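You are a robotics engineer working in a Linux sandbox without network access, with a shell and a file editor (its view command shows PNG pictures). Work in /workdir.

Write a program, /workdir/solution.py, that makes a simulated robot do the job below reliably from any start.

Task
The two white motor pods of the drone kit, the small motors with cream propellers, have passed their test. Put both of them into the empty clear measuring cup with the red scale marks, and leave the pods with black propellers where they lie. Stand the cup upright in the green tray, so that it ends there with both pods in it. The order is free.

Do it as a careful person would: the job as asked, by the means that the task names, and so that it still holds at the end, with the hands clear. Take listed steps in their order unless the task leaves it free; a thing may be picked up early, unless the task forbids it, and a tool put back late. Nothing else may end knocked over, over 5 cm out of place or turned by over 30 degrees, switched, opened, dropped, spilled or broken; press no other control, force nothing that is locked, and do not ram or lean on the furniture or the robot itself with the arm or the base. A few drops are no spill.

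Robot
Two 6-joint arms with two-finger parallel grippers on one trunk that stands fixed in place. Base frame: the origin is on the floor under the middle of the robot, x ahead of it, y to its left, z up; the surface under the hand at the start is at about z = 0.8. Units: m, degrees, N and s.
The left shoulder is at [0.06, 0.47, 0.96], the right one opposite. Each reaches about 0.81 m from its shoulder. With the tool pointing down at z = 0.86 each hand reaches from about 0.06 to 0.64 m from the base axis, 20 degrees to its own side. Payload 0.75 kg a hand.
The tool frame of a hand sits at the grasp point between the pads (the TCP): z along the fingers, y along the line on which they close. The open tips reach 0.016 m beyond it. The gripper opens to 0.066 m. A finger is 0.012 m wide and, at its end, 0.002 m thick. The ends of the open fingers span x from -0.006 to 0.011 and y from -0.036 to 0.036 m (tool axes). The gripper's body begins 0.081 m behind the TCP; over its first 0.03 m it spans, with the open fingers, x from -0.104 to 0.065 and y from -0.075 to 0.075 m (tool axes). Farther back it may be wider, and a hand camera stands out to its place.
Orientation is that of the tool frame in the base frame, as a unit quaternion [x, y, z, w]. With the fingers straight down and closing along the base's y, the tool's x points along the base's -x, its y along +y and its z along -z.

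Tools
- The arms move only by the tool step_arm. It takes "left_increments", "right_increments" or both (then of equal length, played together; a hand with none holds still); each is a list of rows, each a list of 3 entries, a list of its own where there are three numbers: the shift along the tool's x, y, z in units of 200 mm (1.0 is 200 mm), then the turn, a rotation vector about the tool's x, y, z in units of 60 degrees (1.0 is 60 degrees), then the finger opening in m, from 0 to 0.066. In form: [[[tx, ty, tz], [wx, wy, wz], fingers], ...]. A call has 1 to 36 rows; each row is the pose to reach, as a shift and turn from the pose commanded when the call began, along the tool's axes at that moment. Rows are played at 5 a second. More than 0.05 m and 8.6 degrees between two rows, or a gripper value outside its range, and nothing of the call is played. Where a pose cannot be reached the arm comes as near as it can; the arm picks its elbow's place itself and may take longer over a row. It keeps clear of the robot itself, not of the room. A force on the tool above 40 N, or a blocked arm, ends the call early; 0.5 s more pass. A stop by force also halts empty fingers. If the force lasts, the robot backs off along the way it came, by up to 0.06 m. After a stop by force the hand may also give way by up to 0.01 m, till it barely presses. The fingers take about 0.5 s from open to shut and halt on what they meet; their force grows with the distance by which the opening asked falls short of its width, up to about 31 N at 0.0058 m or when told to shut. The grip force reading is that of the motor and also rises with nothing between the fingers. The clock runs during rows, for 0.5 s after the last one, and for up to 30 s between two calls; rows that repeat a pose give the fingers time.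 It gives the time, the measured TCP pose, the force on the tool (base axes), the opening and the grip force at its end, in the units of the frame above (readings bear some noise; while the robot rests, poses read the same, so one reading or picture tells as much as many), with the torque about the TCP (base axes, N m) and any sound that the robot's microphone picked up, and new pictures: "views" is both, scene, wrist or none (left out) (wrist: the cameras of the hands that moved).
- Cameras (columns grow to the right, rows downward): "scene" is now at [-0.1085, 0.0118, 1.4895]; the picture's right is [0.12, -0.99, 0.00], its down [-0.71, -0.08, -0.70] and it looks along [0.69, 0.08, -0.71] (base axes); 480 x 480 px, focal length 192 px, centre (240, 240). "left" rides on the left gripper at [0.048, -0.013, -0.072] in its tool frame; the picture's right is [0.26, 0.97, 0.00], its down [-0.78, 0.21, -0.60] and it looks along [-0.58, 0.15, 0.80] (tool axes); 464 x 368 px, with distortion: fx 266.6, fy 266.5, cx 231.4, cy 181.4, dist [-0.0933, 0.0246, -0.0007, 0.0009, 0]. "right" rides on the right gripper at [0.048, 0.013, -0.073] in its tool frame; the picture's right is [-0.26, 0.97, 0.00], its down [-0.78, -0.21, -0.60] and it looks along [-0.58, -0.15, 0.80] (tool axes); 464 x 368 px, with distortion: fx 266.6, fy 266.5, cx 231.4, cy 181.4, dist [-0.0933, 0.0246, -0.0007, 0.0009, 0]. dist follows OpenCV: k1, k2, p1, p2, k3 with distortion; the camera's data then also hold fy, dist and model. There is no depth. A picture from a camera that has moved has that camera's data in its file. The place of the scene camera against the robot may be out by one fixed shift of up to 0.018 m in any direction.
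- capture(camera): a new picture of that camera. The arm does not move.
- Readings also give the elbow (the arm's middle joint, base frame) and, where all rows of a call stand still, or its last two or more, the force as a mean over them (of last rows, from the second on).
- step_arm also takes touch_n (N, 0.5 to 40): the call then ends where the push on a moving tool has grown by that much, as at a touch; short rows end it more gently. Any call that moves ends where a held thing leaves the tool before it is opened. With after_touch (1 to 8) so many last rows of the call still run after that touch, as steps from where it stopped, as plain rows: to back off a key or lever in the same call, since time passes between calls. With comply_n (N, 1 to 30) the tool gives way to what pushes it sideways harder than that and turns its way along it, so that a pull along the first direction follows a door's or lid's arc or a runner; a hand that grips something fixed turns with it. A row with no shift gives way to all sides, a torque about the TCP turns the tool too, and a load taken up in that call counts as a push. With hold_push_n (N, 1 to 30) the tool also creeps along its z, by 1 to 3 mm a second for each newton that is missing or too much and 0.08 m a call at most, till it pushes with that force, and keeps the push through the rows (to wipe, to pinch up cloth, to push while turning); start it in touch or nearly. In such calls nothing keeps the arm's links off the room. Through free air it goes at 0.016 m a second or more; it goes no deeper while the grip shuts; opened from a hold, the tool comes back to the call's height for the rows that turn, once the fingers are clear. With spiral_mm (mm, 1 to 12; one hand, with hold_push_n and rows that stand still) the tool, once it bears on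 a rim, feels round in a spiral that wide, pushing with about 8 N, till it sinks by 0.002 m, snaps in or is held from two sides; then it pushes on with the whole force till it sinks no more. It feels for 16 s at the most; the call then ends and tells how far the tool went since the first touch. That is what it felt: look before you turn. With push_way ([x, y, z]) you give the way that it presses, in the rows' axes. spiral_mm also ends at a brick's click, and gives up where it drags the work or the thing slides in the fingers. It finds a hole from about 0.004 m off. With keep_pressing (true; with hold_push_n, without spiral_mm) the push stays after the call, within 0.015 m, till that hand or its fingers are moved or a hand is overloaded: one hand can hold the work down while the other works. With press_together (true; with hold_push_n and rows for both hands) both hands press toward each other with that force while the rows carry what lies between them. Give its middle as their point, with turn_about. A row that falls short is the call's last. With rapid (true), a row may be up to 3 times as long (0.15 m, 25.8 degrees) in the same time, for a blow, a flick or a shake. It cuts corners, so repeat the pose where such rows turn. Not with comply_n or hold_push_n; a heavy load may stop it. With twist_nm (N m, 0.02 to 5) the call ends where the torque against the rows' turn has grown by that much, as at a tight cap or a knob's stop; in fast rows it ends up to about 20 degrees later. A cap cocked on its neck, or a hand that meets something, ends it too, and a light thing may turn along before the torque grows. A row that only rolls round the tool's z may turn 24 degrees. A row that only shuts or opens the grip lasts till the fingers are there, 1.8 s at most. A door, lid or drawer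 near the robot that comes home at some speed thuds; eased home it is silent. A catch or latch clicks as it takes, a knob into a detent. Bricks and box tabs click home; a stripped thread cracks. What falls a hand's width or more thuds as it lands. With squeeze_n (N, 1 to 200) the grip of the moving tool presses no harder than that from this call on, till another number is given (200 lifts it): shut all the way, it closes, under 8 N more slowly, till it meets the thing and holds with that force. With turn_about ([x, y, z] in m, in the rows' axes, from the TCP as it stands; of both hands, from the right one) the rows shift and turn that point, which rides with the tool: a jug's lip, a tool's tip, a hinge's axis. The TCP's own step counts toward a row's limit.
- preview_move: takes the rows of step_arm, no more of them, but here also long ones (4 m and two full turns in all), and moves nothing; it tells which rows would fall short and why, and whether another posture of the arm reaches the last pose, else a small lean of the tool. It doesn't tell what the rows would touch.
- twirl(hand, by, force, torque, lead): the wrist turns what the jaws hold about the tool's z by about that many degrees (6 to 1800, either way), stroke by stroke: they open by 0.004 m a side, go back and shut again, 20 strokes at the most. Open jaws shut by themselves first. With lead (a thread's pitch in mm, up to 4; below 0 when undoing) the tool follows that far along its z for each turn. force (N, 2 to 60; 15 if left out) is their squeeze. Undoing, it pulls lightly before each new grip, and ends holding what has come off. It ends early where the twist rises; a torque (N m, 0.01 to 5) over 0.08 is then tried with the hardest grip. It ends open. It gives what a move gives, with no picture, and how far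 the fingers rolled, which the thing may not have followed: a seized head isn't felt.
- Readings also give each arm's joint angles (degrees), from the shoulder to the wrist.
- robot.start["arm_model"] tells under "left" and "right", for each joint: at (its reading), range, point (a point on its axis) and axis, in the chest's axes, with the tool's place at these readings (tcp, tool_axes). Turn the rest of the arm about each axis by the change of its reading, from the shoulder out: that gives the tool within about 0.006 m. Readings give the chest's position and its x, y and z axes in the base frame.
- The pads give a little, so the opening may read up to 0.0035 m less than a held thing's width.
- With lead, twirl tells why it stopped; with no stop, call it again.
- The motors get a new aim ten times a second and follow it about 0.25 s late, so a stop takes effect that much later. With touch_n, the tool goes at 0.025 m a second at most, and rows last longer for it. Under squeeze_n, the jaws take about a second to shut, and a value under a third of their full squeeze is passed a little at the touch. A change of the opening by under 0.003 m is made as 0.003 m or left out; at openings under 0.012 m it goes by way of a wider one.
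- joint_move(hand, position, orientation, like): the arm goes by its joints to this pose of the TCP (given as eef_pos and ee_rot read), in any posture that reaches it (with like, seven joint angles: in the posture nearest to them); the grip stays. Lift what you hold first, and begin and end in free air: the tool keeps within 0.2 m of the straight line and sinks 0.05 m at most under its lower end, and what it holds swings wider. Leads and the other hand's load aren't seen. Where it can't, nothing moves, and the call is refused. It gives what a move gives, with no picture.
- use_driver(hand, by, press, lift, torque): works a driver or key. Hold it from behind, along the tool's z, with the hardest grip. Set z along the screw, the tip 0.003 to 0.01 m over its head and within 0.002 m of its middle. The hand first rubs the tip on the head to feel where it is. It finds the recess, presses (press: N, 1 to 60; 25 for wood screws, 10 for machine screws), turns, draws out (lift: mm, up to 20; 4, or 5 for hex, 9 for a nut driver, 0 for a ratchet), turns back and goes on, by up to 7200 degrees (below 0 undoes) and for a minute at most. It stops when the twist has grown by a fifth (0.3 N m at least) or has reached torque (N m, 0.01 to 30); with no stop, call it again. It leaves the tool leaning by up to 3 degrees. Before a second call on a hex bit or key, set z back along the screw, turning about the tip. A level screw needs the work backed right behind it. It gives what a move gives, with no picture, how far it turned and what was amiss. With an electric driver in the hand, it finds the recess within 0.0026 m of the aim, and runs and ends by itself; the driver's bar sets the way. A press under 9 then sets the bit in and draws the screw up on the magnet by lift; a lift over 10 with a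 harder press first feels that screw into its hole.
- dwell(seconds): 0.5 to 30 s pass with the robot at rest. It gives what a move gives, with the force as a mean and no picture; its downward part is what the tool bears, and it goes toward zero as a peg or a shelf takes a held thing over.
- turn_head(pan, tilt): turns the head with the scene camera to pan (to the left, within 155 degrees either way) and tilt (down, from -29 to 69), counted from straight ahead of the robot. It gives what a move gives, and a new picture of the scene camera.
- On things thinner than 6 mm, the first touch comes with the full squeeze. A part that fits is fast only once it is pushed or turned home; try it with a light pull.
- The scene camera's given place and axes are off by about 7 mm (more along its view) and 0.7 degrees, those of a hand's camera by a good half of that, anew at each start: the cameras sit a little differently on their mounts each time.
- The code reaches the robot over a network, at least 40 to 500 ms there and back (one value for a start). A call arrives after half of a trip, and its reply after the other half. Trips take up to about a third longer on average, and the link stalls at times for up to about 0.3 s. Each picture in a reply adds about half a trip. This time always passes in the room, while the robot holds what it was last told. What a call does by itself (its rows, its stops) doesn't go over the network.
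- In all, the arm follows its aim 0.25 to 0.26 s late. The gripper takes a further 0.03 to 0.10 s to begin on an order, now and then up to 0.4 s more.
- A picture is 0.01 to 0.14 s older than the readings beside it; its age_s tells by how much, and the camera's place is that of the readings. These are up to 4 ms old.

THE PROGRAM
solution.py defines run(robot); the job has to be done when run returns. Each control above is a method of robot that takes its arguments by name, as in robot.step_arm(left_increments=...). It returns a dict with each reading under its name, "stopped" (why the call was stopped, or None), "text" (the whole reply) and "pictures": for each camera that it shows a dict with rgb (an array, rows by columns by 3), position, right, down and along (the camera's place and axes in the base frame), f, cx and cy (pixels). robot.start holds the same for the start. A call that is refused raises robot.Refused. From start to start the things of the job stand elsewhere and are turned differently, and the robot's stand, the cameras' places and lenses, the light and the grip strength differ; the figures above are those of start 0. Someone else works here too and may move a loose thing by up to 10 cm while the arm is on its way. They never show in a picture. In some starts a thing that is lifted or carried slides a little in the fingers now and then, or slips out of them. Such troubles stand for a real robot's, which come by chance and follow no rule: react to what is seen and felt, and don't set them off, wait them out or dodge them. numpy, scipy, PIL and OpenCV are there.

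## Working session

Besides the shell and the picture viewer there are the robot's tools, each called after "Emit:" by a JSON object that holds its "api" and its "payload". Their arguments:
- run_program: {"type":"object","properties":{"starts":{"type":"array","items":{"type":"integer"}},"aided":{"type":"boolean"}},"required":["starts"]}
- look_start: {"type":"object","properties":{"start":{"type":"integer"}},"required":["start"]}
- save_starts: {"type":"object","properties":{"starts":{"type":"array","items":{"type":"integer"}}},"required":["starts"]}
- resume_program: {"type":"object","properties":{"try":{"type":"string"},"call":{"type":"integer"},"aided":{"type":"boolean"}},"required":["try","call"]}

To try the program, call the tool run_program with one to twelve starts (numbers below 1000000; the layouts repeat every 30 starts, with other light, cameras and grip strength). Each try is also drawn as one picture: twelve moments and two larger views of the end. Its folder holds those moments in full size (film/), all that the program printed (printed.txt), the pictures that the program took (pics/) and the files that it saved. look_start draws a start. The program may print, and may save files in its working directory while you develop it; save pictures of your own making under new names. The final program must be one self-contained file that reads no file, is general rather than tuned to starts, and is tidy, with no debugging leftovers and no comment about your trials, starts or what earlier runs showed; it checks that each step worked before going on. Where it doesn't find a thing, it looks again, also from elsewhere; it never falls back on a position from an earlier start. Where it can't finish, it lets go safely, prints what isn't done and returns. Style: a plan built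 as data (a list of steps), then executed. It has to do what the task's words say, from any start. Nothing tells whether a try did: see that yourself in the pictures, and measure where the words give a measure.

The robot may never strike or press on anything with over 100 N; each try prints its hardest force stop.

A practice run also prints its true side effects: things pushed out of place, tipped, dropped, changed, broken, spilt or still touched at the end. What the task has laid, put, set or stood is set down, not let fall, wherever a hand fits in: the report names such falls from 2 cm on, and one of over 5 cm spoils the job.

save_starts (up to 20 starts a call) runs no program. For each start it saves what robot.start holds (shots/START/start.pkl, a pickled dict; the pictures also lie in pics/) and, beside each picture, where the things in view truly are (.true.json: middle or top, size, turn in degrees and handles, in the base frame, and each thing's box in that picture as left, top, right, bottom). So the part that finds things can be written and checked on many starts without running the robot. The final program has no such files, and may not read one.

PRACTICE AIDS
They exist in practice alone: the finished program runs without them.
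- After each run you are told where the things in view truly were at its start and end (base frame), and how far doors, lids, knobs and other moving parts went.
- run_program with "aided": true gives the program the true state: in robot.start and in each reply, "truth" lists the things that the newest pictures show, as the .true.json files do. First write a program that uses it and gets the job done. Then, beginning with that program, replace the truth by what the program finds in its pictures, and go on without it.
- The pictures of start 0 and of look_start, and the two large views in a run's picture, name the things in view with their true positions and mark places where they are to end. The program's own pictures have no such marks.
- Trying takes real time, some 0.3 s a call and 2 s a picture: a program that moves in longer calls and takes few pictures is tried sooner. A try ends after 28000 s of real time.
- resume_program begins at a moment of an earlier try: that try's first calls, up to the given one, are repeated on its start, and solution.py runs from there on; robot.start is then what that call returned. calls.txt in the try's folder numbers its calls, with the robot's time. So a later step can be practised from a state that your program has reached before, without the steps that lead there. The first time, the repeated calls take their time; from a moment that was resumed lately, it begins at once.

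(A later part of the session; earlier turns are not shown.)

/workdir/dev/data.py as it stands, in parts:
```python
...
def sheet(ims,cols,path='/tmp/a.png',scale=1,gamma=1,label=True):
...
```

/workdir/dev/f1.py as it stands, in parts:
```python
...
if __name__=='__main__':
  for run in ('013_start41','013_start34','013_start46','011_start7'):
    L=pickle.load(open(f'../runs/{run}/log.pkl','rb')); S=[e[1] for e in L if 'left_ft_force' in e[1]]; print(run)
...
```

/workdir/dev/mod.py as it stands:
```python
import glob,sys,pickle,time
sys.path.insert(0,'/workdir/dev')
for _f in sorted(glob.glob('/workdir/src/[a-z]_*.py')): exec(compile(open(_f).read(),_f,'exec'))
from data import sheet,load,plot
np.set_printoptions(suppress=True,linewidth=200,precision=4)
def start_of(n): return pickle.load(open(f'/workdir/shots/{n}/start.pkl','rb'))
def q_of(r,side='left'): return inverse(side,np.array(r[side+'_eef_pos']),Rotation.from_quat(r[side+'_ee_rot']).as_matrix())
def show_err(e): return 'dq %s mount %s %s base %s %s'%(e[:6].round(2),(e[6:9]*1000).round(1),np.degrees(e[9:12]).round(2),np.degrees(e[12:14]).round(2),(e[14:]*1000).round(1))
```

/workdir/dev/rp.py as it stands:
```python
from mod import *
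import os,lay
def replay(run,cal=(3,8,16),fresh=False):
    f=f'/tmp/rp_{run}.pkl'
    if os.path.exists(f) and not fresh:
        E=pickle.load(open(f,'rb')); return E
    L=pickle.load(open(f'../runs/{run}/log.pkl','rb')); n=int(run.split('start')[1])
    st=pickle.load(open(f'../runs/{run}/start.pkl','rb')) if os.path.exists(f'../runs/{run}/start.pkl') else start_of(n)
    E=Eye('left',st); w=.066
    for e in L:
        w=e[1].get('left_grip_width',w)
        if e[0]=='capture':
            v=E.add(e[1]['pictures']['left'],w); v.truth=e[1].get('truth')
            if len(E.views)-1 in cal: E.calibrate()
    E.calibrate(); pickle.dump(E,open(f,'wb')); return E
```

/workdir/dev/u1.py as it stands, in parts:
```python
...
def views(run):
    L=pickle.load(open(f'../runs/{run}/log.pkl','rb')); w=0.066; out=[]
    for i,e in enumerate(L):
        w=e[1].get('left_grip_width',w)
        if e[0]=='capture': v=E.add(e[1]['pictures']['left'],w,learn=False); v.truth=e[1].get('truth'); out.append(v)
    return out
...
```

```bash
cd /workdir/dev; cat sime.py simb.py x7.py w1.py lay.py data.py sh.py
```

```text
from simc import *
def balls(a):
    t=np.radians(np.linspace(-55,55,25)); arc=np.c_[34*np.cos(t),34*np.sin(t),2.6+0*t,1.2+0*t]
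    B=pod_balls(); r=np.r_[np.linspace(-28.3,-5,8),np.linspace(5,28.3,8)]
    return np.r_[arc,B[46:],np.c_[r*np.cos(a),r*np.sin(a),-1+0*r,2.2+0*r]]
G=np.arange(-90,91.); GX,GY=np.meshgrid(G,G,indexing='ij'); RAD=np.array([1.2,2.2,4,5.8])
def plan(others,a,phi,yaws,margin=0.5,sig=1.2,wc=0.5):
    d=np.hypot(GX,GY); H=[]
    for r in RAD+margin:
        h=np.where(d<28-r,(d+r-22.8)/.065,np.where(d<29+r,80+np.sqrt(np.maximum(r*r-np.maximum(abs(d-28.5)-.5,0)**2,0))*.8,0))
        for b in others:
            s=(r+b[3])**2-(GX-b[0])**2-(GY-b[1])**2; h=np.where(s>0,np.maximum(h,b[2]+.8*np.sqrt(abs(s))),h)
        H.append(h)
    H=np.array(H,np.float32); Wn=np.lib.stride_tricks.sliding_window_view(H,(35,35),(1,2))
    z=np.array([np.cos(np.radians(phi)),np.sin(np.radians(phi)),0]); x=np.cross(UP,z); tip=np.array([22.7,-25.3,2.6])+4*z
    F=np.array([[*(tip-b*z+s*(5+.365*b)*x-(5.5+.35*b)*UP),1.2] for b in (1,4,7,10,14,18,24) for s in (-1,-.5,0,.5,1)])
    B=np.r_[balls(a),F]; cls=np.abs(B[:,3:]-RAD).argmin(1); com=np.array([3,0,-18.]); best=(1e9,)
    g=np.arange(-17,18.); gx,gy=np.meshgrid(g,g,indexing='ij')
    for lx in np.arange(-32,33,8):
      for ly in np.arange(6,47,8):
        L=leaned(lx,ly)
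        if (L@z)[2]>-0.21: continue
        for yaw in yaws:
            R=turn(2,yaw)@L; P=(B[:,:3]-com)@R.T; i=np.rint(P[:,:2]).astype(int)+90-17
            h=(Wn[cls,i[:,0],i[:,1]]-P[:,2,None,None].astype(np.float32)).max(0); c=R@[12,0,-.5]
            s=cv2.GaussianBlur(h,(0,0),sig)+wc*c[2]+np.maximum(np.hypot(gx+c[0],gy+c[1])-14,0)+np.maximum(np.hypot(gx,gy)-14,0); k=np.unravel_index(s.argmin(),s.shape)
            if s[k]<best[0]: hub=np.r_[gx[k],gy[k],cv2.GaussianBlur(h,(0,0),sig)[k]]-R@com; best=(s[k],yaw,lx,ly,*(turn(2,-yaw)@hub))
    return best
def trial2(S,rng,props,phis,noise=1.0,u0=None,show=False,yaws=np.arange(-180,180,10),**kw):
    S.reset(); u=u0 or plan([],np.radians(props[0]),phis[0],[0],**kw); drop(S,0,rng,*u[1:6],props[0],phis[0],noise=noise); one=S.desc(0)
    if height(S,0)>78: return 110
    p,R,a=S.get(0); B=balls(a); B[:,:3]=B[:,:3]@R.T+p*1000+rng.normal(0,.4,3)
    v=plan(B,np.radians(props[1]),phis[1],yaws,**kw); z=drop(S,1,rng,*v[1:6],props[1],phis[1],noise=noise); S.shake(rng); h=max(height(S,0),height(S,1))
    if show: print('%3d'%h,np.round(u[1:]).astype(int),one,'|',np.round(v).astype(int),'rel %3d'%(z*1000),S.desc(1))
    return h
if __name__=='__main__':
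    M=models(40,5); rng=np.random.default_rng(1); t=time.time(); order=sys.argv[1]
    pr=[PROP[k] for k in order]; ph=[PHI[k] for k in order]
    h=[trial2(S,rng,pr,ph,show=i<5) for i,S in enumerate(M)]; print(order,np.sort(h).round().astype(int),time.time()-t)
    if order=='AB': h=[trial2(S,rng,pr,ph,show=i<5,u0=(0,0,-16,20,-13.5,2.2,0)) for i,S in enumerate(M)]; print('fixed first',np.sort(h).round().astype(int))
    else: h=[trial2(S,rng,rng.uniform(-90,90,2),ph) for i,S in enumerate(M*2)]; print('random',np.sort(h).round().astype(int))
import mujoco
from podgeo import *
def xml(mu=0.6,rg=0.0,wall=0.0,propl=30.3,n=24,soft=0.004,thick=1.0,hf=2e-5):
    f=lambda v:' '.join('%.6f'%x for x in np.ravel(v))
    cap=lambda a,b,r,m:f'<geom type="capsule" fromto="{f(np.r_[a,b]/1000)}" size="{r/1000}" mass="{m}"/>'
    quat=lambda R:f(Rotation.from_matrix(R).as_quat()[[3,0,1,2]])
    a=np.radians(np.linspace(-54.5,54.5,8)); arc=np.c_[34*np.cos(a),34*np.sin(a),0*a]
    t=np.linspace(0,1,5)[:,None]
    st=(1-t)**3*np.array([1,4.2,-19.6])+3*t*(1-t)**2*np.array([8.3,8.9,-17.2])+3*t*t*(1-t)*np.array([26.8,14.5,-18.2])+t**3*np.array([30,15.4,2.3])
    g=''.join(cap(p,q,1.0+rg,4e-5) for c in (st,st*[1,-1,1]) for p,q in zip(c,c[1:]))
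    g+=''.join(cap(p,q,0.9+rg,3e-5) for c in (arc+[0,0,1.7],arc+[0,0,3.4]) for p,q in zip(c,c[1:]))
    g+=cap([0,0,-17],[0,0,-26],5.5+rg,0.0022)+cap([0,0,-26],[0,0,-38],4.1+rg,0.0007)+cap([0,0,-7],[0,0,-14],3.5+rg,0.0012)
    blades=''.join(f'<geom type="box" pos="{f(turn(2,A)@[propl/2000+.001,0,0])}" quat="{quat(turn(2,A)@turn(0,14))}" size="{propl/2000-.001} .0027 {thick*0.0007}" mass="0.00015"/>' for A in (0,180))
    pod=lambda k:f'<body name="p{k}" pos="{.2+.1*k} 0 .05"><freejoint/>{g}<body pos="0 0 -.001"><joint type="hinge" axis="0 0 1" damping="2e-7" frictionloss="{hf}" armature="1e-8"/>{blades}<geom type="sphere" size=".0023" mass="5e-5"/></body></body>'
    fv=lambda sg:f([[sx*h,sg*y,z] for z,h,ys in ((0,.006,(0,.002)),(-.048,.0235,(.003,.021))) for sx in (-1,1) for y in ys])
    fing=lambda m,k:f'<body gravcomp="1" pos="{-1-k} 0 1"><freejoint/><inertial pos="0 0 0" mass="100" diaginertia="10 10 10"/><geom type="mesh" mesh="{m}" contype="0" conaffinity="2" friction="1.0 .005 .0001"/></body>'
    w=''
    for i in range(n):
        A=360*i/n; r=(22.8+2.6-wall+0.8)/1000
        w+=f'<geom type="box" pos="{f(turn(2,A)@[r,0,.04])}" quat="{quat(turn(2,A)@turn(1,3.72))}" size=".0008 {0.029*np.tan(np.pi/n):.5f} .04" mass="0.0008"/>'
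    return f'''<mujoco><option timestep="0.0015" cone="elliptic" impratio="3" integrator="implicitfast" iterations="15" tolerance="1e-6"/><default><geom friction="{mu} 0.005 0.0001" solref="{soft} 1" solimp="0.95 0.99 0.001" contype="3"/></default>
<asset><mesh name="fa" vertex="{fv(1)}"/><mesh name="fb" vertex="{fv(-1)}"/></asset><worldbody><geom contype="1" type="plane" size="1 1 .1"/><body name="cup" pos="0 0 0.0001"><geom type="cylinder" size=".0236 .0012" pos="0 0 .0012" mass="0.004"/>{w}</body>{pod(0)}{pod(1)}{fing("fa",0)}{fing("fb",1)}</worldbody></mujoco>'''
class Sim:
    def __init__(s,**kw): s.m=mujoco.MjModel.from_xml_string(xml(**kw)); s.d=mujoco.MjData(s.m)
    def reset(s): mujoco.mj_resetData(s.m,s.d); s.d.qpos[8:11]=[1,0,30]
    def put(s,k,p,R,a):
        o=8*k; s.d.qpos[o:o+3]=p; mujoco.mju_mat2Quat(s.d.qpos[o+3:o+7],np.ravel(R)); s.d.qpos[o+7]=a; s.d.qvel[7*k:7+7*k]=0
    def get(s,k):
        o=8*k; R=np.zeros(9); mujoco.mju_quat2Mat(R,s.d.qpos[o+3:o+7]); return s.d.qpos[o:o+3].copy(),R.reshape(3,3),s.d.qpos[o+7]
    def touching(s,k):
        mujoco.mj_kinematics(s.m,s.d); mujoco.mj_collision(s.m,s.d)
        if not s.d.ncon: return False
        b=s.m.geom_bodyid[s.d.contact.geom]; return ((b==2+2*k)|(b==3+2*k)).any()
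    def lower(s,k,p,R,a):
        s.put(k,[p[0],p[1],0.14],R,a)
        for z in np.arange(0.135,0.0,-0.0012):
            s.d.qpos[8*k+2]=z
            if s.touching(k): return z+0.0012
    def run(s,t=0.6): mujoco.mj_step(s.m,s.d,int(t/0.0015))
    def shake(s,rng,n=4,amp=1.0):
        for i in range(n):
            s.m.opt.gravity[:]=[0,0,-9.81]+rng.normal(0,amp,3); s.run(0.04)
        s.m.opt.gravity[:]=[0,0,-9.81]; s.run(0.08)
    def centre(s,k):
        p,R,_=s.get(k); return (p+R@[.015,0,-.0185])*1000
    def com(s,k):
        p,R,_=s.get(k); return (p+R@[.003,0,-.018])*1000
    def desc(s,k):
        p,R,a=s.get(k); return 'hub %s lean %3d lowaz %4d yaw %4d prop %3d c %s'%((p*1000).round(0),np.degrees(np.arccos(R[2,2])),np.degrees(np.arctan2(-R[2,1],-R[2,0])),yaw_of(R),(np.degrees(a)+90)%180-90,s.centre(k).round(0))
def yaw_of(R): return np.degrees(np.arctan2(R[1,0]-R[0,1],R[0,0]+R[1,1]))
def leaned(lx,ly):
    """lean vector (degrees) toward the low side, in the pod frame"""
    return spin(np.radians([-ly,lx,0.0]))

def models(n,seed=0):
    r=np.random.default_rng(seed)
    return [Sim(mu=r.uniform(.4,1.0),rg=r.uniform(-.1,.6),wall=r.uniform(-.2,.7),propl=r.uniform(29.5,31),thick=r.uniform(.8,2),hf=np.exp(r.uniform(np.log(3e-6),np.log(1e-4)))) for _ in range(n)]
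def hand(S,p,R,phi,half):
    z=R@[np.cos(np.radians(phi)),np.sin(np.radians(phi)),0]; y=R[:,2]; T=np.stack([np.cross(y,z),y,z],1)
    tip=p+R@[.0227,-.0253,.0026]+z*.004; q=np.zeros(4); mujoco.mju_mat2Quat(q,T.ravel())
    for j,sg in enumerate((1,-1)): S.d.qpos[16+7*j:23+7*j]=np.r_[tip+sg*half*y,q]
    S.d.qvel[14:]=0; return y,z
def away(S):
    S.d.qpos[16:19]=[-1,0,1]; S.d.qpos[23:26]=[-2,0,1]; S.d.qvel[14:]=0
def blocked(S,k):
    mujoco.mj_kinematics(S.m,S.d); mujoco.mj_collision(S.m,S.d)
    if not S.d.ncon: return False
    b=S.m.geom_bodyid[S.d.contact.geom]; mine=(b==2+2*k)|(b==3+2*k)|(b>=6)
    return (mine[:,0]!=mine[:,1]).any()
def drop(S,k,rng,yaw,lx,ly,x,y,a,phi=90,gap=0.003,base=(0,0),noise=1.0,low=0):
    Y=turn(2,yaw); R=spin(rng.normal(0,.03*noise,3))@Y@leaned(lx,ly); p=(Y@[x/1000,y/1000,0])[:2]+base+rng.normal(0,.001*noise,2)
    a=np.radians(a+rng.normal(0,4*noise)); S.put(k,[*p,0.135],R,a); yy,zz=hand(S,np.r_[p,0.135],R,phi,0.0045); ix=[8*k+2,18,25]; z=0.135
    while z>low and not blocked(S,k): S.d.qpos[ix]-=0.0012; z-=0.0012
    z+=0.0012+gap*rng.uniform(0.1,1); S.put(k,[*p,z],R,a); hand(S,np.r_[p,z],R,phi,0.0024)
    S.d.qvel[14:17]=yy*.03; S.d.qvel[20:23]=-yy*.03; S.run(0.07); S.d.qvel[14:]=0; S.run(0.1)
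    S.d.qvel[14:17]=S.d.qvel[20:23]=-zz*.04; S.run(0.4); away(S); S.run(0.15); return z
if __name__=='__main__':
    M=models(10); rng=np.random.default_rng(0); t=time.time()
    for off in ((-10.5,-2.5),(-8,1.5)):
      for S in M:
        S.reset(); z=drop(S,0,rng,0,3.8,21.7,*off,48,102); print(round(z,3),S.desc(0))
    print(time.time()-t)
BASE= {'arm_model': {'left': {'at': [32.67, 5.91, 0.0, 81.48, -0.05, 93.33, 32.59]}, 'right': {'at': [62.13, 29.18, 0.0, 47.01, -0.04, 104.66, 62.02]}}, 'pictures': {'left': {'position': [0.3385, 0.2473, 1.1395], 'right': [-0.2556, 0.9668, 0.0096], 'down': [0.7812, 0.2008, 0.5911], 'along': [0.5695, 0.1586, -0.8065]}, 'right': {'position': [0.2404, -0.0261, 1.1366], 'right': [0.2546, 0.967, -0.0142], 'down': [0.7792, -0.1963, 0.5953], 'along': [0.5728, -0.1626, -0.8034]}}}
ERR=np.array( [-0.00039, -0.29574, 0.14159, -0.51127, -1.68407, -3.65586, -0.00428, -0.00198, 0.00299, -0.00491, -0.00619, 0.0011, -0.0014, 0.00972, 0.00077] )
PODS=[(np.array(p),spin(r)) for p,r in [([0.5917, 0.1247, 0.8199], [-1.1075, 0.4472, -1.1098]), ([0.6475, 0.189, 0.8027], [-1.5449, -0.679, -0.6599]), ([0.6075, 0.1858, 0.8042], [-1.791, 0.4016, -1.585]), ([0.6528, 0.1056, 0.8035], [0.6978, -1.7991, 1.5735])] ]
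def pod_balls():
    a=np.radians(np.linspace(-55.5,55.5,23)); arc=np.concatenate([np.c_[34*np.cos(a),34*np.sin(a),z+0*a,0.75+0*a] for z in (1.6,3.5)])
    t=np.linspace(0,1,12)[:,None]
    st=(1-t)**3*np.array([1,4.2,-19.6])+3*t*(1-t)**2*np.array([8.3,8.9,-17.2])+3*t*t*(1-t)*np.array([26.8,14.5,-18.2])+t**3*np.array([30,15.4,2.3])
    st=np.c_[st,np.ones(12)]
    z=np.array([-39,-36,-32,-28,-24,-20,-16,-11,-7,-1.5]); body=np.c_[0*z,0*z,z,[3.6,4,4.5,5.2,5.8,5.6,5.4,3.6,3.6,2.4]]
    return np.r_[arc,st,st*[1,-1,1,1],body]
def prop_balls(a):
    r=np.array([-28.5,-22,-15,-8,8,15,22,28.5]); return np.c_[r*np.cos(a),r*np.sin(a),-1.5+0*r,[2,2,2,1.5,1.5,2,2,2]]
def setup(robot):
    spy=Spy(robot); spy.start=dict(robot.start); spy.start.update(BASE)
    L,R=Arm(spy,'left'),Arm(spy,'right'); L.eye.errors=ERR.copy(); return spy,L,R
def goto(arm,p,R,step=0.035):
    q=arm.eye.joints_for(np.array(p,float),R)
    if joint_room(q)<0: PRINT('no room',q); raise Trouble('room')
    arm.swing(q,step)
def camera_at(arm,target,az,tilt,dist,roll=0):
    R=tool_axes(az,tilt,roll); o,m=arm.eye.mount(); return np.array(target)-R@(o+m[:,2]*dist),R
def place_pod(L,held,down,cup,low,yaws=np.arange(0,360,5.)):
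    """tool pose with the pod's lowest point at height low over the cup's foot"""
    B=pod_balls()/1000; down=unit(down); e1=unit(np.cross(down,[.3,.5,.81])); M=np.array([e1,np.cross(-down,e1),-down])
    P=B[:,:3]@M.T; c=minimize(lambda c:(np.linalg.norm(P[:,:2]-c,axis=1)+B[:,3]-0.065*P[:,2]).max(),[0,0],method='Nelder-Mead',options=dict(xatol=1e-5,fatol=1e-6,initial_simplex=[[0,0],[.01,0],[0,.01]])).x
    best=None
    for yaw in yaws:
        Y=turn(2,yaw); Rp=Y@M; pp=cup+Y@np.r_[-c,low-(P[:,2]-B[:,3]).min()]
        Rt=Rp@held[1].T; pt=pp-Rt@held[0]; q=L.eye.joints_for(pt,Rt); s=min(joint_room(q),30)-0.3*abs(q[3])
        if best is None or s>best[0]: best=(s,pt,Rt,yaw,q)
    return best[1:]
def down_axes(pol,az):
    d=np.array([np.sin(np.radians(pol))*np.cos(np.radians(az)),np.sin(np.radians(pol))*np.sin(np.radians(az)),-np.cos(np.radians(pol))])
    return spin(unit(np.cross(d,-UP)+1e-12)*np.radians(pol))
def pinch(L,pod,phi,theta=48,depth=0.005,squeeze=200):
    p,R=pod; z=R@[np.cos(np.radians(phi)),np.sin(np.radians(phi)),0]; y=R[:,2]; Rt=np.stack([np.cross(y,z),y,z],1)
    if (Rt[:,0]@UP)>0: Rt=Rt@turn(2,180)
    g=p+R@[.034*np.cos(np.radians(theta)),-.034*np.sin(np.radians(theta)),.0026]; pt=g+z*(depth-TIP)
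    L.opening=0.016; spy=L.robot
    goto(L,pt-z*0.03+[0,0,0.07],Rt); L.slide((pt-z*0.025,Rt)); L.settle((pt-z*0.025,Rt)); L.look(False)
    L.slide((pt-z*0.008,Rt),0.005); L.slide((pt,Rt),0.004); L.settle((pt,Rt)); rep('at',L,(pt,Rt)); L.look(False)
    L.grip(0,8,squeeze_n=squeeze); rep('shut',L); L.look(False); tell(spy,('white','propeller','black'))
    h=L.pose; held=(h[1].T@(p-h[0]),h[1].T@R); PRINT('held',held[0].round(5).tolist(),spin_of(held[1]).round(5).tolist())
    L.slide((h[0]+[0,0,0.015],h[1]),0.004); L.slide((h[0]+[-0.03,0,0.1],h[1])); rep('up',L); L.look(False); tell(spy)
    return held
def hang(L,held,cup,yaw,lean,lowaz,hub):
    Y=turn(2,yaw); Rp=Y@down_axes(lean,lowaz); pp=cup+Y@np.array(hub)/1000; Rt=Rp@held[1].T; return pp-Rt@held[0],Rt
def insert(L,held,cup,yaw,lean,lowaz,hub):
    spy=L.robot; pt,Rt=hang(L,held,cup,yaw,lean,lowaz,hub); PRINT('insert',pt,Rt[:,2],L.eye.joints_for(pt,Rt))
    goto(L,pt+[0,0,0.07],Rt,0.02); L.slide((pt+[0,0,0.05],Rt)); L.settle((pt+[0,0,0.05],Rt)); L.look(False); tell(spy)
    for up in (0.025,0.008,0):
        L.slide((pt+[0,0,up],Rt),0.004); rep('low',L,(pt+[0,0,up],Rt))
    L.look(False); tell(spy)
    L.grip(0.012,5); L.look(False); tell(spy); L.slide((pt-Rt[:,2]*0.025,Rt),0.004); L.look(False); tell(spy)
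    L.slide((pt-Rt[:,2]*0.04+[0,0,0.09],Rt))
def inspect(L,cup):
    b=bearing('left',cup); L.opening=0.066
    for roll in (-150,-40,40,150):
        goto(L,*camera_at(L,cup+[0,0,.07],b,25 if abs(roll)>90 else 0,0.17,roll)); L.look(False)
    tell(L.robot)
from mod import *
def show(p,V): return '%s z %s x %s %s blade %4.0f guard %.2f body %.2f/%.2f blade %.2f'%(p.place,p.axes[:,2].round(2),p.axes[:,0].round(2),'W' if p.white else 'b',p.blade,p.score,p.shows(V,body_sections(),True),p.shows(V,body_sections(),False),p.shows(V,blade_sections(p.blade),p.white))
if __name__=='__main__':
  for n,sel in ((7,[2,5,8,11,15,18,21,25]),(7,[3,6,10,14,20,23]),(4,[1,3,6,9,12,15,18])):
    E=pickle.load(open(f'/tmp/eye{n}.pkl','rb')); V=[E.views[k] for k in sel]
    for v in V: v.cache={}
    c=np.mean([t['centre'] for t in __import__('json').load(open(f'../shots/{n}/pics/000_scene.true.json'))['things'] if 'white clock' in t['name']],0)
    t=time.time(); G=guess_guards(V,np.r_[c[:2]-.1,.8],np.r_[c[:2]+.1,.862],10); print(n,c,time.time()-t); t=time.time()
    for p in detect_pods(V,c,0.1): print('  ',show(p,V))
    print(time.time()-t)
from mod import *
import json
def things(n):
    T=[]
    for f in glob.glob(f'/workdir/shots/{n}/pics/*.true.json'): T+=json.load(open(f))['things']
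    return T
def layout(n):
    T=things(n); g=lambda s:next((t for t in T if t['name']==s),None)
    W={tuple(t['centre']) for t in T if 'white clock' in t['name']}; return g('measuring cup'),g('pass tray'),W,g('build guide')
if __name__=='__main__':
  for n in range(30):
    c,t,W,b=layout(n); d=lambda o:round(float(np.linalg.norm(np.array(o['centre'][:2])-SHOULDER['left'][:2])),2)
    print(n,'cup',c and c['centre'][:2],c and d(c),'tray',t['centre'][:2],d(t),t['yaw'],'shift',b and (np.array(b['centre'][:2])-[.56,.24]).round(2),'bright',int(start_of(n)['pictures']['left']['rgb'].mean()))
import pickle,numpy as np,cv2
from kin import *
def load(run,cam='left',tags=None):
    L=pickle.load(open(f'/workdir/runs/{run}/log.pkl','rb'))
    return [(e[0],e[1]) for e in L if cam in (e[1].get('pictures') or {}) and (tags is None or e[0] in tags)]
def sheet(ims,cols,path='/tmp/a.png',scale=1,gamma=1,label=True):
    out=[]
    for i,im in enumerate(ims):
        if gamma!=1: im=(255*(im/255.)**gamma).astype(np.uint8)
        im=np.ascontiguousarray(cv2.resize(im,None,fx=scale,fy=scale,interpolation=cv2.INTER_CUBIC if scale>1 else cv2.INTER_AREA))
        if label: cv2.putText(im,str(i) if label is True else str(label[i]),(3,16),0,0.55,(255,255,0),1)
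        out.append(im)
    while len(out)%cols: out.append(np.zeros_like(out[0]))
    cv2.imwrite(path,np.vstack([np.hstack(out[i:i+cols]) for i in range(0,len(out),cols)])[:,:,::-1])
def plot(curves,x,ylim,size=(300,260),title=''):
    im=np.full((size[1],size[0],3),255,np.uint8); rng=np.random.default_rng(1)
    X=lambda v:(np.asarray(v,float)-x[0])/(x[-1]-x[0])*(size[0]-1); Y=lambda v:(ylim[1]-np.asarray(v,float))/(ylim[1]-ylim[0])*(size[1]-1)
    cv2.line(im,(int(X(0)),0),(int(X(0)),size[1]),(170,)*3); cv2.line(im,(0,int(Y(0))),(size[0],int(Y(0))),(170,)*3)
    for c in curves: cv2.polylines(im,[np.c_[X(x),Y(c)].astype(np.int32)],False,[int(t) for t in rng.integers(0,220,3)],1,cv2.LINE_AA)
    cv2.putText(im,title,(4,14),0,.45,(0,0,0),1); cv2.rectangle(im,(0,0),(size[0]-1,size[1]-1),(0,0,0)); return im
from mod import *
L=pickle.load(open(f'../runs/{sys.argv[1]}/log.pkl','rb'))
P=[(i+1,c,p['rgb']) for i,e in enumerate(L) for c,p in (e[1].get('pictures') or {}).items() if c!='scene']
sel=eval(sys.argv[2]) if len(sys.argv)>2 else slice(None)
P=P[sel] if isinstance(sel,slice) else [P[k] for k in sel]
cols=int(sys.argv[3]) if len(sys.argv)>3 else 4
sheet([p[2] for p in P],cols,label=[f'{p[0]} {p[1][0]}' for p in P],gamma=0.75,scale=float(sys.argv[4]) if len(sys.argv)>4 else 0.85)
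```

```bash
cd /workdir/dev; cat u2.py u3.py tr.py; ls ../runs/013_start34 ../runs/013_start34/pics | head -60; cat ../runs/013_start34/out.txt
```

```text
from podgeo import *
def chans(v,scale):
    if not hasattr(v,'ch'): v.ch={}
    if scale not in v.ch:
        c=v.rgb.astype(np.float32); L=np.log(c[...,2]*.5+c[...,1]*.4+c[...,0]*.1+10); W=1.6*np.log(c[...,0]+20)-0.6*np.log(c[...,2]+20)
        v.ch[scale]=[cv2.GaussianBlur(a,(0,0),0.55*scale) for a in (-L,W)]
    return v.ch[scale]
def tube(P,ra,rb,across=None):
    T=unit(np.gradient(P,axis=0)); b=unit(np.cross(T,across if across is not None else [.1,1,.2])); a=np.cross(b,T)
    return np.stack([P,a*np.reshape(ra,(-1,1)),b*np.reshape(rb,(-1,1))],1)
S0=dict(R=34,cx=0,za=2.6,al=54,ah=1.75,at=.65,x0=3,y0=5.5,z0=-19.3,x1=10,y1=9.2,z1=-17.2,x2=26.8,y2=14.5,z2=-18.2,be=27,z3=1,sr=1.0,b0=4.0,b1=4.6,b2=5.3,b3=5.7,b4=5.6,ring=-23,pz=-1,pw=3.2,pp=18,hub=-1,hr=2.2,tip=29.5,mot=3.5,clip=-42,sy=0,ay=0)
def parts(s,ang=None):
    g=type('g',(),s); a=np.radians(np.linspace(-g.al,g.al,25)); arc=np.c_[g.cx+g.R*np.cos(a),g.ay+g.R*np.sin(a),g.za+0*a]
    t=np.linspace(0.08,.96,13)[:,None]; e=np.array([g.cx+g.R*np.cos(np.radians(g.be)),g.R*np.sin(np.radians(g.be)),g.z3])
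    st=(1-t)**3*np.array([g.x0,g.y0,g.z0])+3*t*(1-t)**2*np.array([g.x1,g.y1,g.z1])+3*t*t*(1-t)*np.array([g.x2,g.y2,g.z2])+t**3*e
    dark=[tube(arc,g.ah,g.at,UP),tube(st+[0,g.sy,0],g.sr,g.sr),tube(st*[1,-1,1]+[0,g.sy,0],g.sr,g.sr)]
    z=np.linspace(-36,-13,12); r=np.interp(z,[-36,-31,-26,-20,-13],[g.b0,g.b1,g.b2,g.b3,g.b4]); pale=[tube(np.c_[0*z,0*z,z],r,r)]
    hub=np.array([[[0,0,g.hub],g.hr*np.eye(3)[i],g.hr*np.eye(3)[(i+1)%3]] for i in range(3)]); pale.append(hub)
    if ang is not None:
        r=np.linspace(6,27,8); w=g.pw*np.interp(r,[6,13,20,27],[.7,1,.95,.65])
        for A in (ang,ang+180): pale.append(tube(np.c_[r,0*r,g.pz+0*r],w,.5,[0,np.cos(np.radians(g.pp)),np.sin(np.radians(g.pp))])@turn(2,A).T)
    d,p=np.concatenate(dark),np.concatenate(pale); return np.r_[d,p]/1000,len(d)
def probes(v,pose,E,scale):
    ray=E[:,0]-(v.place-pose[0])@pose[1]; n=unit(np.cross(np.cross(E[:,1],E[:,2])*1e6,ray)); r=np.hypot((n*E[:,1]).sum(1),(n*E[:,2]).sum(1))
    d=scale*np.linalg.norm(ray,axis=1)/v.focal[0]; i=np.maximum(r-d,0); o=np.maximum(r,.6*d)+d
    return E[:,0]+np.stack([-o,-i,i,o])[...,None]*n
def contrast(v,pr,nd,places,axes,scale):
    M=flipped(axes)@v.axes; loc=pr.reshape(-1,3).astype(np.float32)@M.astype(np.float32)+((places-v.place)@v.axes).astype(np.float32)[:,None]
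    uv=v.pixels(loc).reshape(len(places),4,-1,2); ch=chans(v,scale); x=np.concatenate([sample(ch[0],uv[:,:,:nd]),sample(ch[1],uv[:,:,nd:])],2)
    a,b=np.tanh((x[:,1]-x[:,0])/.5),np.tanh((x[:,2]-x[:,3])/.5); ok=v.sees(uv[:,0])&v.sees(uv[:,3])
    return (a+b+2*np.minimum(a,b))/4*ok,ok
def climb(score,spread,rounds,count=96,seed=0):
    rng=np.random.default_rng(seed); mean=np.zeros(len(spread)); C=np.diag(np.square(spread))
    for _ in range(rounds):
        X=rng.multivariate_normal(mean,C,count); el=X[np.argsort(-score(X))[:count//8]]; d=el-mean; C=.45*C+.55*d.T@d/len(d); mean=el.mean(0)
    return mean
MID=np.array([.014,0,-.01])
def moved(pose,X):
    R=pose[1]@spin(X[...,3:6]/.025); return pose[0]+pose[1]@MID+X[...,:3]-R@MID,R
def fit(V,pose,s,ang,scales=(2,1),spread=.0006):
    E,nd=parts(s,ang)
    for sc in scales:
        PR=[probes(v,pose,E,sc) for v in V]; f=lambda X:sum(contrast(v,pr,nd,*moved(pose,X),sc)[0].mean(1) for v,pr in zip(V,PR))
        pose=moved(pose,climb(f,[spread*sc]*6,10))
    return pose
def value(V,pose,s,ang,sc=1):
    E,nd=parts(s,ang); return sum(contrast(v,probes(v,pose,E,sc),nd,pose[0][None],pose[1][None],sc)[0].mean() for v in V)
def overlay(v,pose,s,ang,k=5,half=75):
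    E,nd=parts(s,ang); pr=probes(v,pose,E,0); c=v.project(pose[0]+pose[1]@[.01,0,-.015]); M=np.array([[k,0,k*(half-c[0])],[0,k,k*(half-c[1])]],float)
    im=cv2.warpAffine(v.rgb,M,(2*half*k,)*2,flags=cv2.INTER_CUBIC); im=(255*(im/255.)**.7).astype(np.uint8)
    for u in v.project(pr[[0,3]]@pose[1].T+pose[0]).reshape(-1,2): cv2.circle(im,tuple(int(round(x)) for x in M@np.r_[u,1]),1,(255,0,0),-1)
    return im
if __name__=='__main__':
    import u1
    E7=pickle.load(open('/tmp/eye7.pkl','rb')); V=[v for k,v in enumerate(E7.views[:28]) if k not in (0,24,13,27,9)]; PO,_=pickle.load(open('podposes7.pkl','rb'))
    for v in u1.V[4:]: E7.views.append(v); E7.link(v)
    E7.calibrate(); E7.calibrate(); print(show_err(E7.errors))
    hp=lambda v:(lambda p,R:(p+R@u1.held[0],R@u1.held[1]))(*u1.E.tool_pose(v.q))
    D=[[V,PO[0],-33,1],[V,PO[1],48,1],[u1.V[4:],(np.array([.3665,.2445,.88]),turn(2,160)),48,6],[[u1.W[5]],hp(u1.W[5]),48,6],[[u1.V[0]],hp(u1.V[0]),48,3]]
    s=dict(S0); t=time.time()
    for d in D: d[1]=fit(d[0],d[1],s,d[2],(4,3,2,1) if len(d[0])<9 else (2,1))
    for it in range(5):
        keys=[k for k in s if k not in('al','ring','tip','mot','clip','hub')]; st=np.array([{'be':.7,'pp':6,'x1':.8,'x2':.8,'z1':.5,'z2':.5,'x0':.5}.get(k,.15) for k in keys])
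        tot=lambda s:sum(w*value(V_,p,s,a) for V_,p,a,w in D)
        for k,h in zip(keys,st):
            c=[tot({**s,k:s[k]+h*m}) for m in (-2,-1,0,1,2)]; q=np.polyfit([-2,-1,0,1,2],c,2); s[k]+=h*(np.clip(-q[1]/2/q[0],-2,2) if q[0]<0 else np.argmax(c)-2)
        for d in D:
            d[1]=fit(d[0],d[1],s,d[2],(1,),.0003); A=d[2]+np.arange(-4,5,1.); d[2]=A[np.argmax([value(d[0],d[1],s,a) for a in A])]
        print(it,round(tot(s),2),{k:round(float(s[k]),1) for k in keys},[d[2] for d in D],int(time.time()-t))
    pickle.dump((s,D),open('/tmp/shape.pkl','wb'))
    sheet([overlay(*x,k=3) for x in [(V[8],D[0][1],s,D[0][2]),(V[19],D[0][1],s,D[0][2]),(V[9],D[1][1],s,D[1][2]),(D[2][0][0],D[2][1],s,48),(D[2][0][2],D[2][1],s,48),(D[3][0][0],D[3][1],s,48)]],3)
from u2 import *
import u1
s,D=pickle.load(open('/tmp/shape.pkl','rb'))
for d in D: print(d[1][0],d[1][1][:,2].round(2),d[1][1][:,0].round(2),round(value(d[0],d[1],s,d[2])/len(d[0]),2))
cup=np.array([.357,.2511,.8])
for v in u1.W[3:]+u1.V[:2]:
    p,R=u1.E.tool_pose(v.q); p0=(p+R@u1.held[0],R@u1.held[1]); out=[]
    tr=min([t for t in v.truth if t['name']=='propeller'],key=lambda t:np.linalg.norm(t['centre']-p0[0]))
    print('truth',np.array(tr['centre'])+[.005,.001,0],tr['axis'])
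    for k in range(3):
        rng=np.random.default_rng(k); ps=fit([v],moved(p0,rng.normal(0,.001,6)),s,48,(4,3,2,1))
        print('   ',ps[0],ps[1][:,2].round(2),'in tool',(R.T@(ps[0]-p)*1000).round(1),np.degrees(spin_of(p0[1].T@ps[1])).round(1),'pinch',(R.T@(ps[0]+ps[1]@[.0227,-.0253,.002]-p)*1000).round(1),round(value([v],ps,s,48),3))
print(u1.held[0])
from podgeo import *
def pod_from_truth(pod,prop):
    z=unit(prop['axis']); a=np.radians(pod['yaw']); h=np.array([np.cos(a),np.sin(a),0])
    x=unit(h-UP*(h@z)/z[2]) if abs(z[2])>0.25 else None
    d=np.array(pod['centre'])-prop['centre']; x2=unit(d-z*(d@z))
    return np.array(prop['centre']),z,x,x2,d@z,np.linalg.norm(d-z*(d@z))
if __name__=='__main__':
  L=pickle.load(open(f'../runs/010_start7/log.pkl','rb'))
  for i in (23,42,46,51,55,59,61):
    T=L[i][1]['truth']; pod=[t for t in T if 'white' in t['name'] and t['size'][1]>0.055][0]; cup=[t for t in T if t['name']=='measuring cup'][0]
    prop=min([t for t in T if t['name']=='propeller'],key=lambda t:np.linalg.norm(np.array(t['centre'])-pod['centre']))
    p,z,x,x2,dz,dr=pod_from_truth(pod,prop); print(i+1,p,z,x,x2,round(dz,4),round(dr,4),prop['now'],cup['tilt'])
    R=np.stack([x,np.cross(z,x),z],1); B=pod_balls(); c=np.array(cup['centre'])-[0,0,.04]
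    def clear(B):
        P=B[:,:3]@R.T+(p-c)*1000; return 22.8+.065*P[:,2]-np.hypot(P[:,0],P[:,1])-B[:,3],P[:,2]
    if i>50:
        cl,h=clear(B); print('  arc',cl[:23:2].round(1),h[:23:11].round(0),'\n  arc',cl[23:46:2].round(1),'\n  body',cl[-10:].round(1),h[-10:].round(0))
        for a0 in (60,75,90,105,120):
            cl,h=clear(prop_balls(np.radians(a0+prop['now']))); print('  prop',a0,cl[[0,-1]].round(1),h[[0,-1]].round(0))
../runs/013_start34:
calls.txt
film
film.png
log.pkl
out.txt
pics
printed.txt
solution.py

../runs/013_start34/pics:
000_left.json
000_left.png
000_right.json
000_right.png
000_scene.json
000_scene.png
008_left.json
008_left.png
011_left.json
011_left.png
014_left.json
014_left.png
016_left.json
016_left.png
019_left.json
019_left.png
022_left.json
022_left.png
024_left.json
024_left.png
027_left.json
027_left.png
029_left.json
029_left.png
032_left.json
032_left.png
034_left.json
034_left.png
037_left.json
037_left.png
039_left.json
039_left.png
047_left.json
047_left.png
050_left.json
050_left.png
052_left.json
052_left.png
055_left.json
055_left.png
058_left.json
058_left.png
060_left.json
060_left.png
063_left.json
063_left.png
066_left.json
066_left.png
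[ 0.0003  0.5211  0.0477  4.2921 -1.6503 -1.37   -0.0003 -0.0036 -0.0029 -0.0103  0.0021  0.0008 -0.0019 -0.009   0.0003] {(0.704, 0.119, 0.82): 1, (0.628, 0.052, 0.816): 1}
[ 0.001   0.7203 -0.0457  4.3099 -1.6526 -1.3766 -0.0001 -0.0035 -0.0033 -0.0099  0.002   0.0008 -0.0024 -0.0099  0.0004]
[0.4063 0.0983 0.8   ] 0.7081520456253299
[ 0.0017  0.6695 -0.0241  4.2956 -1.6424 -1.3824 -0.0001 -0.0035 -0.0035 -0.0101  0.0021  0.0008 -0.002  -0.01    0.0001]
```

```bash
cd /workdir/dev; cat > r1.py <<'EOF'
from rp import *
for run in ('013_start34','013_start41','013_start46'):
    t=time.time(); E=replay(run); print(run,len(E.views),time.time()-t,show_err(E.errors))
E=replay('013_start34'); sheet([v.rgb for v in E.views[:20]],5,gamma=.75,scale=.8)
EOF
python r1.py
```

```text
013_start34 21 4.658386707305908 dq [ 0.    0.67 -0.02  4.3  -1.64 -1.38] mount [-0.1 -3.5 -3.5] [-0.58  0.12  0.04] base [-0.11 -0.57] [0.1]
013_start41 21 4.7522056102752686 dq [ 0.    0.61  0.19  1.96 -1.56 -1.96] mount [-2.  -1.   0.7] [ 0.24 -0.06  0.03] base [-0.07 -0.49] [0.3]
013_start46 21 4.4349753856658936 dq [ 0.   -0.1   0.3  -2.95 -0.37 -2.14] mount [ 3.6  2.  -6.6] [-0.41 -0.03 -0.  ] base [0.12 0.34] [1.7]
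```

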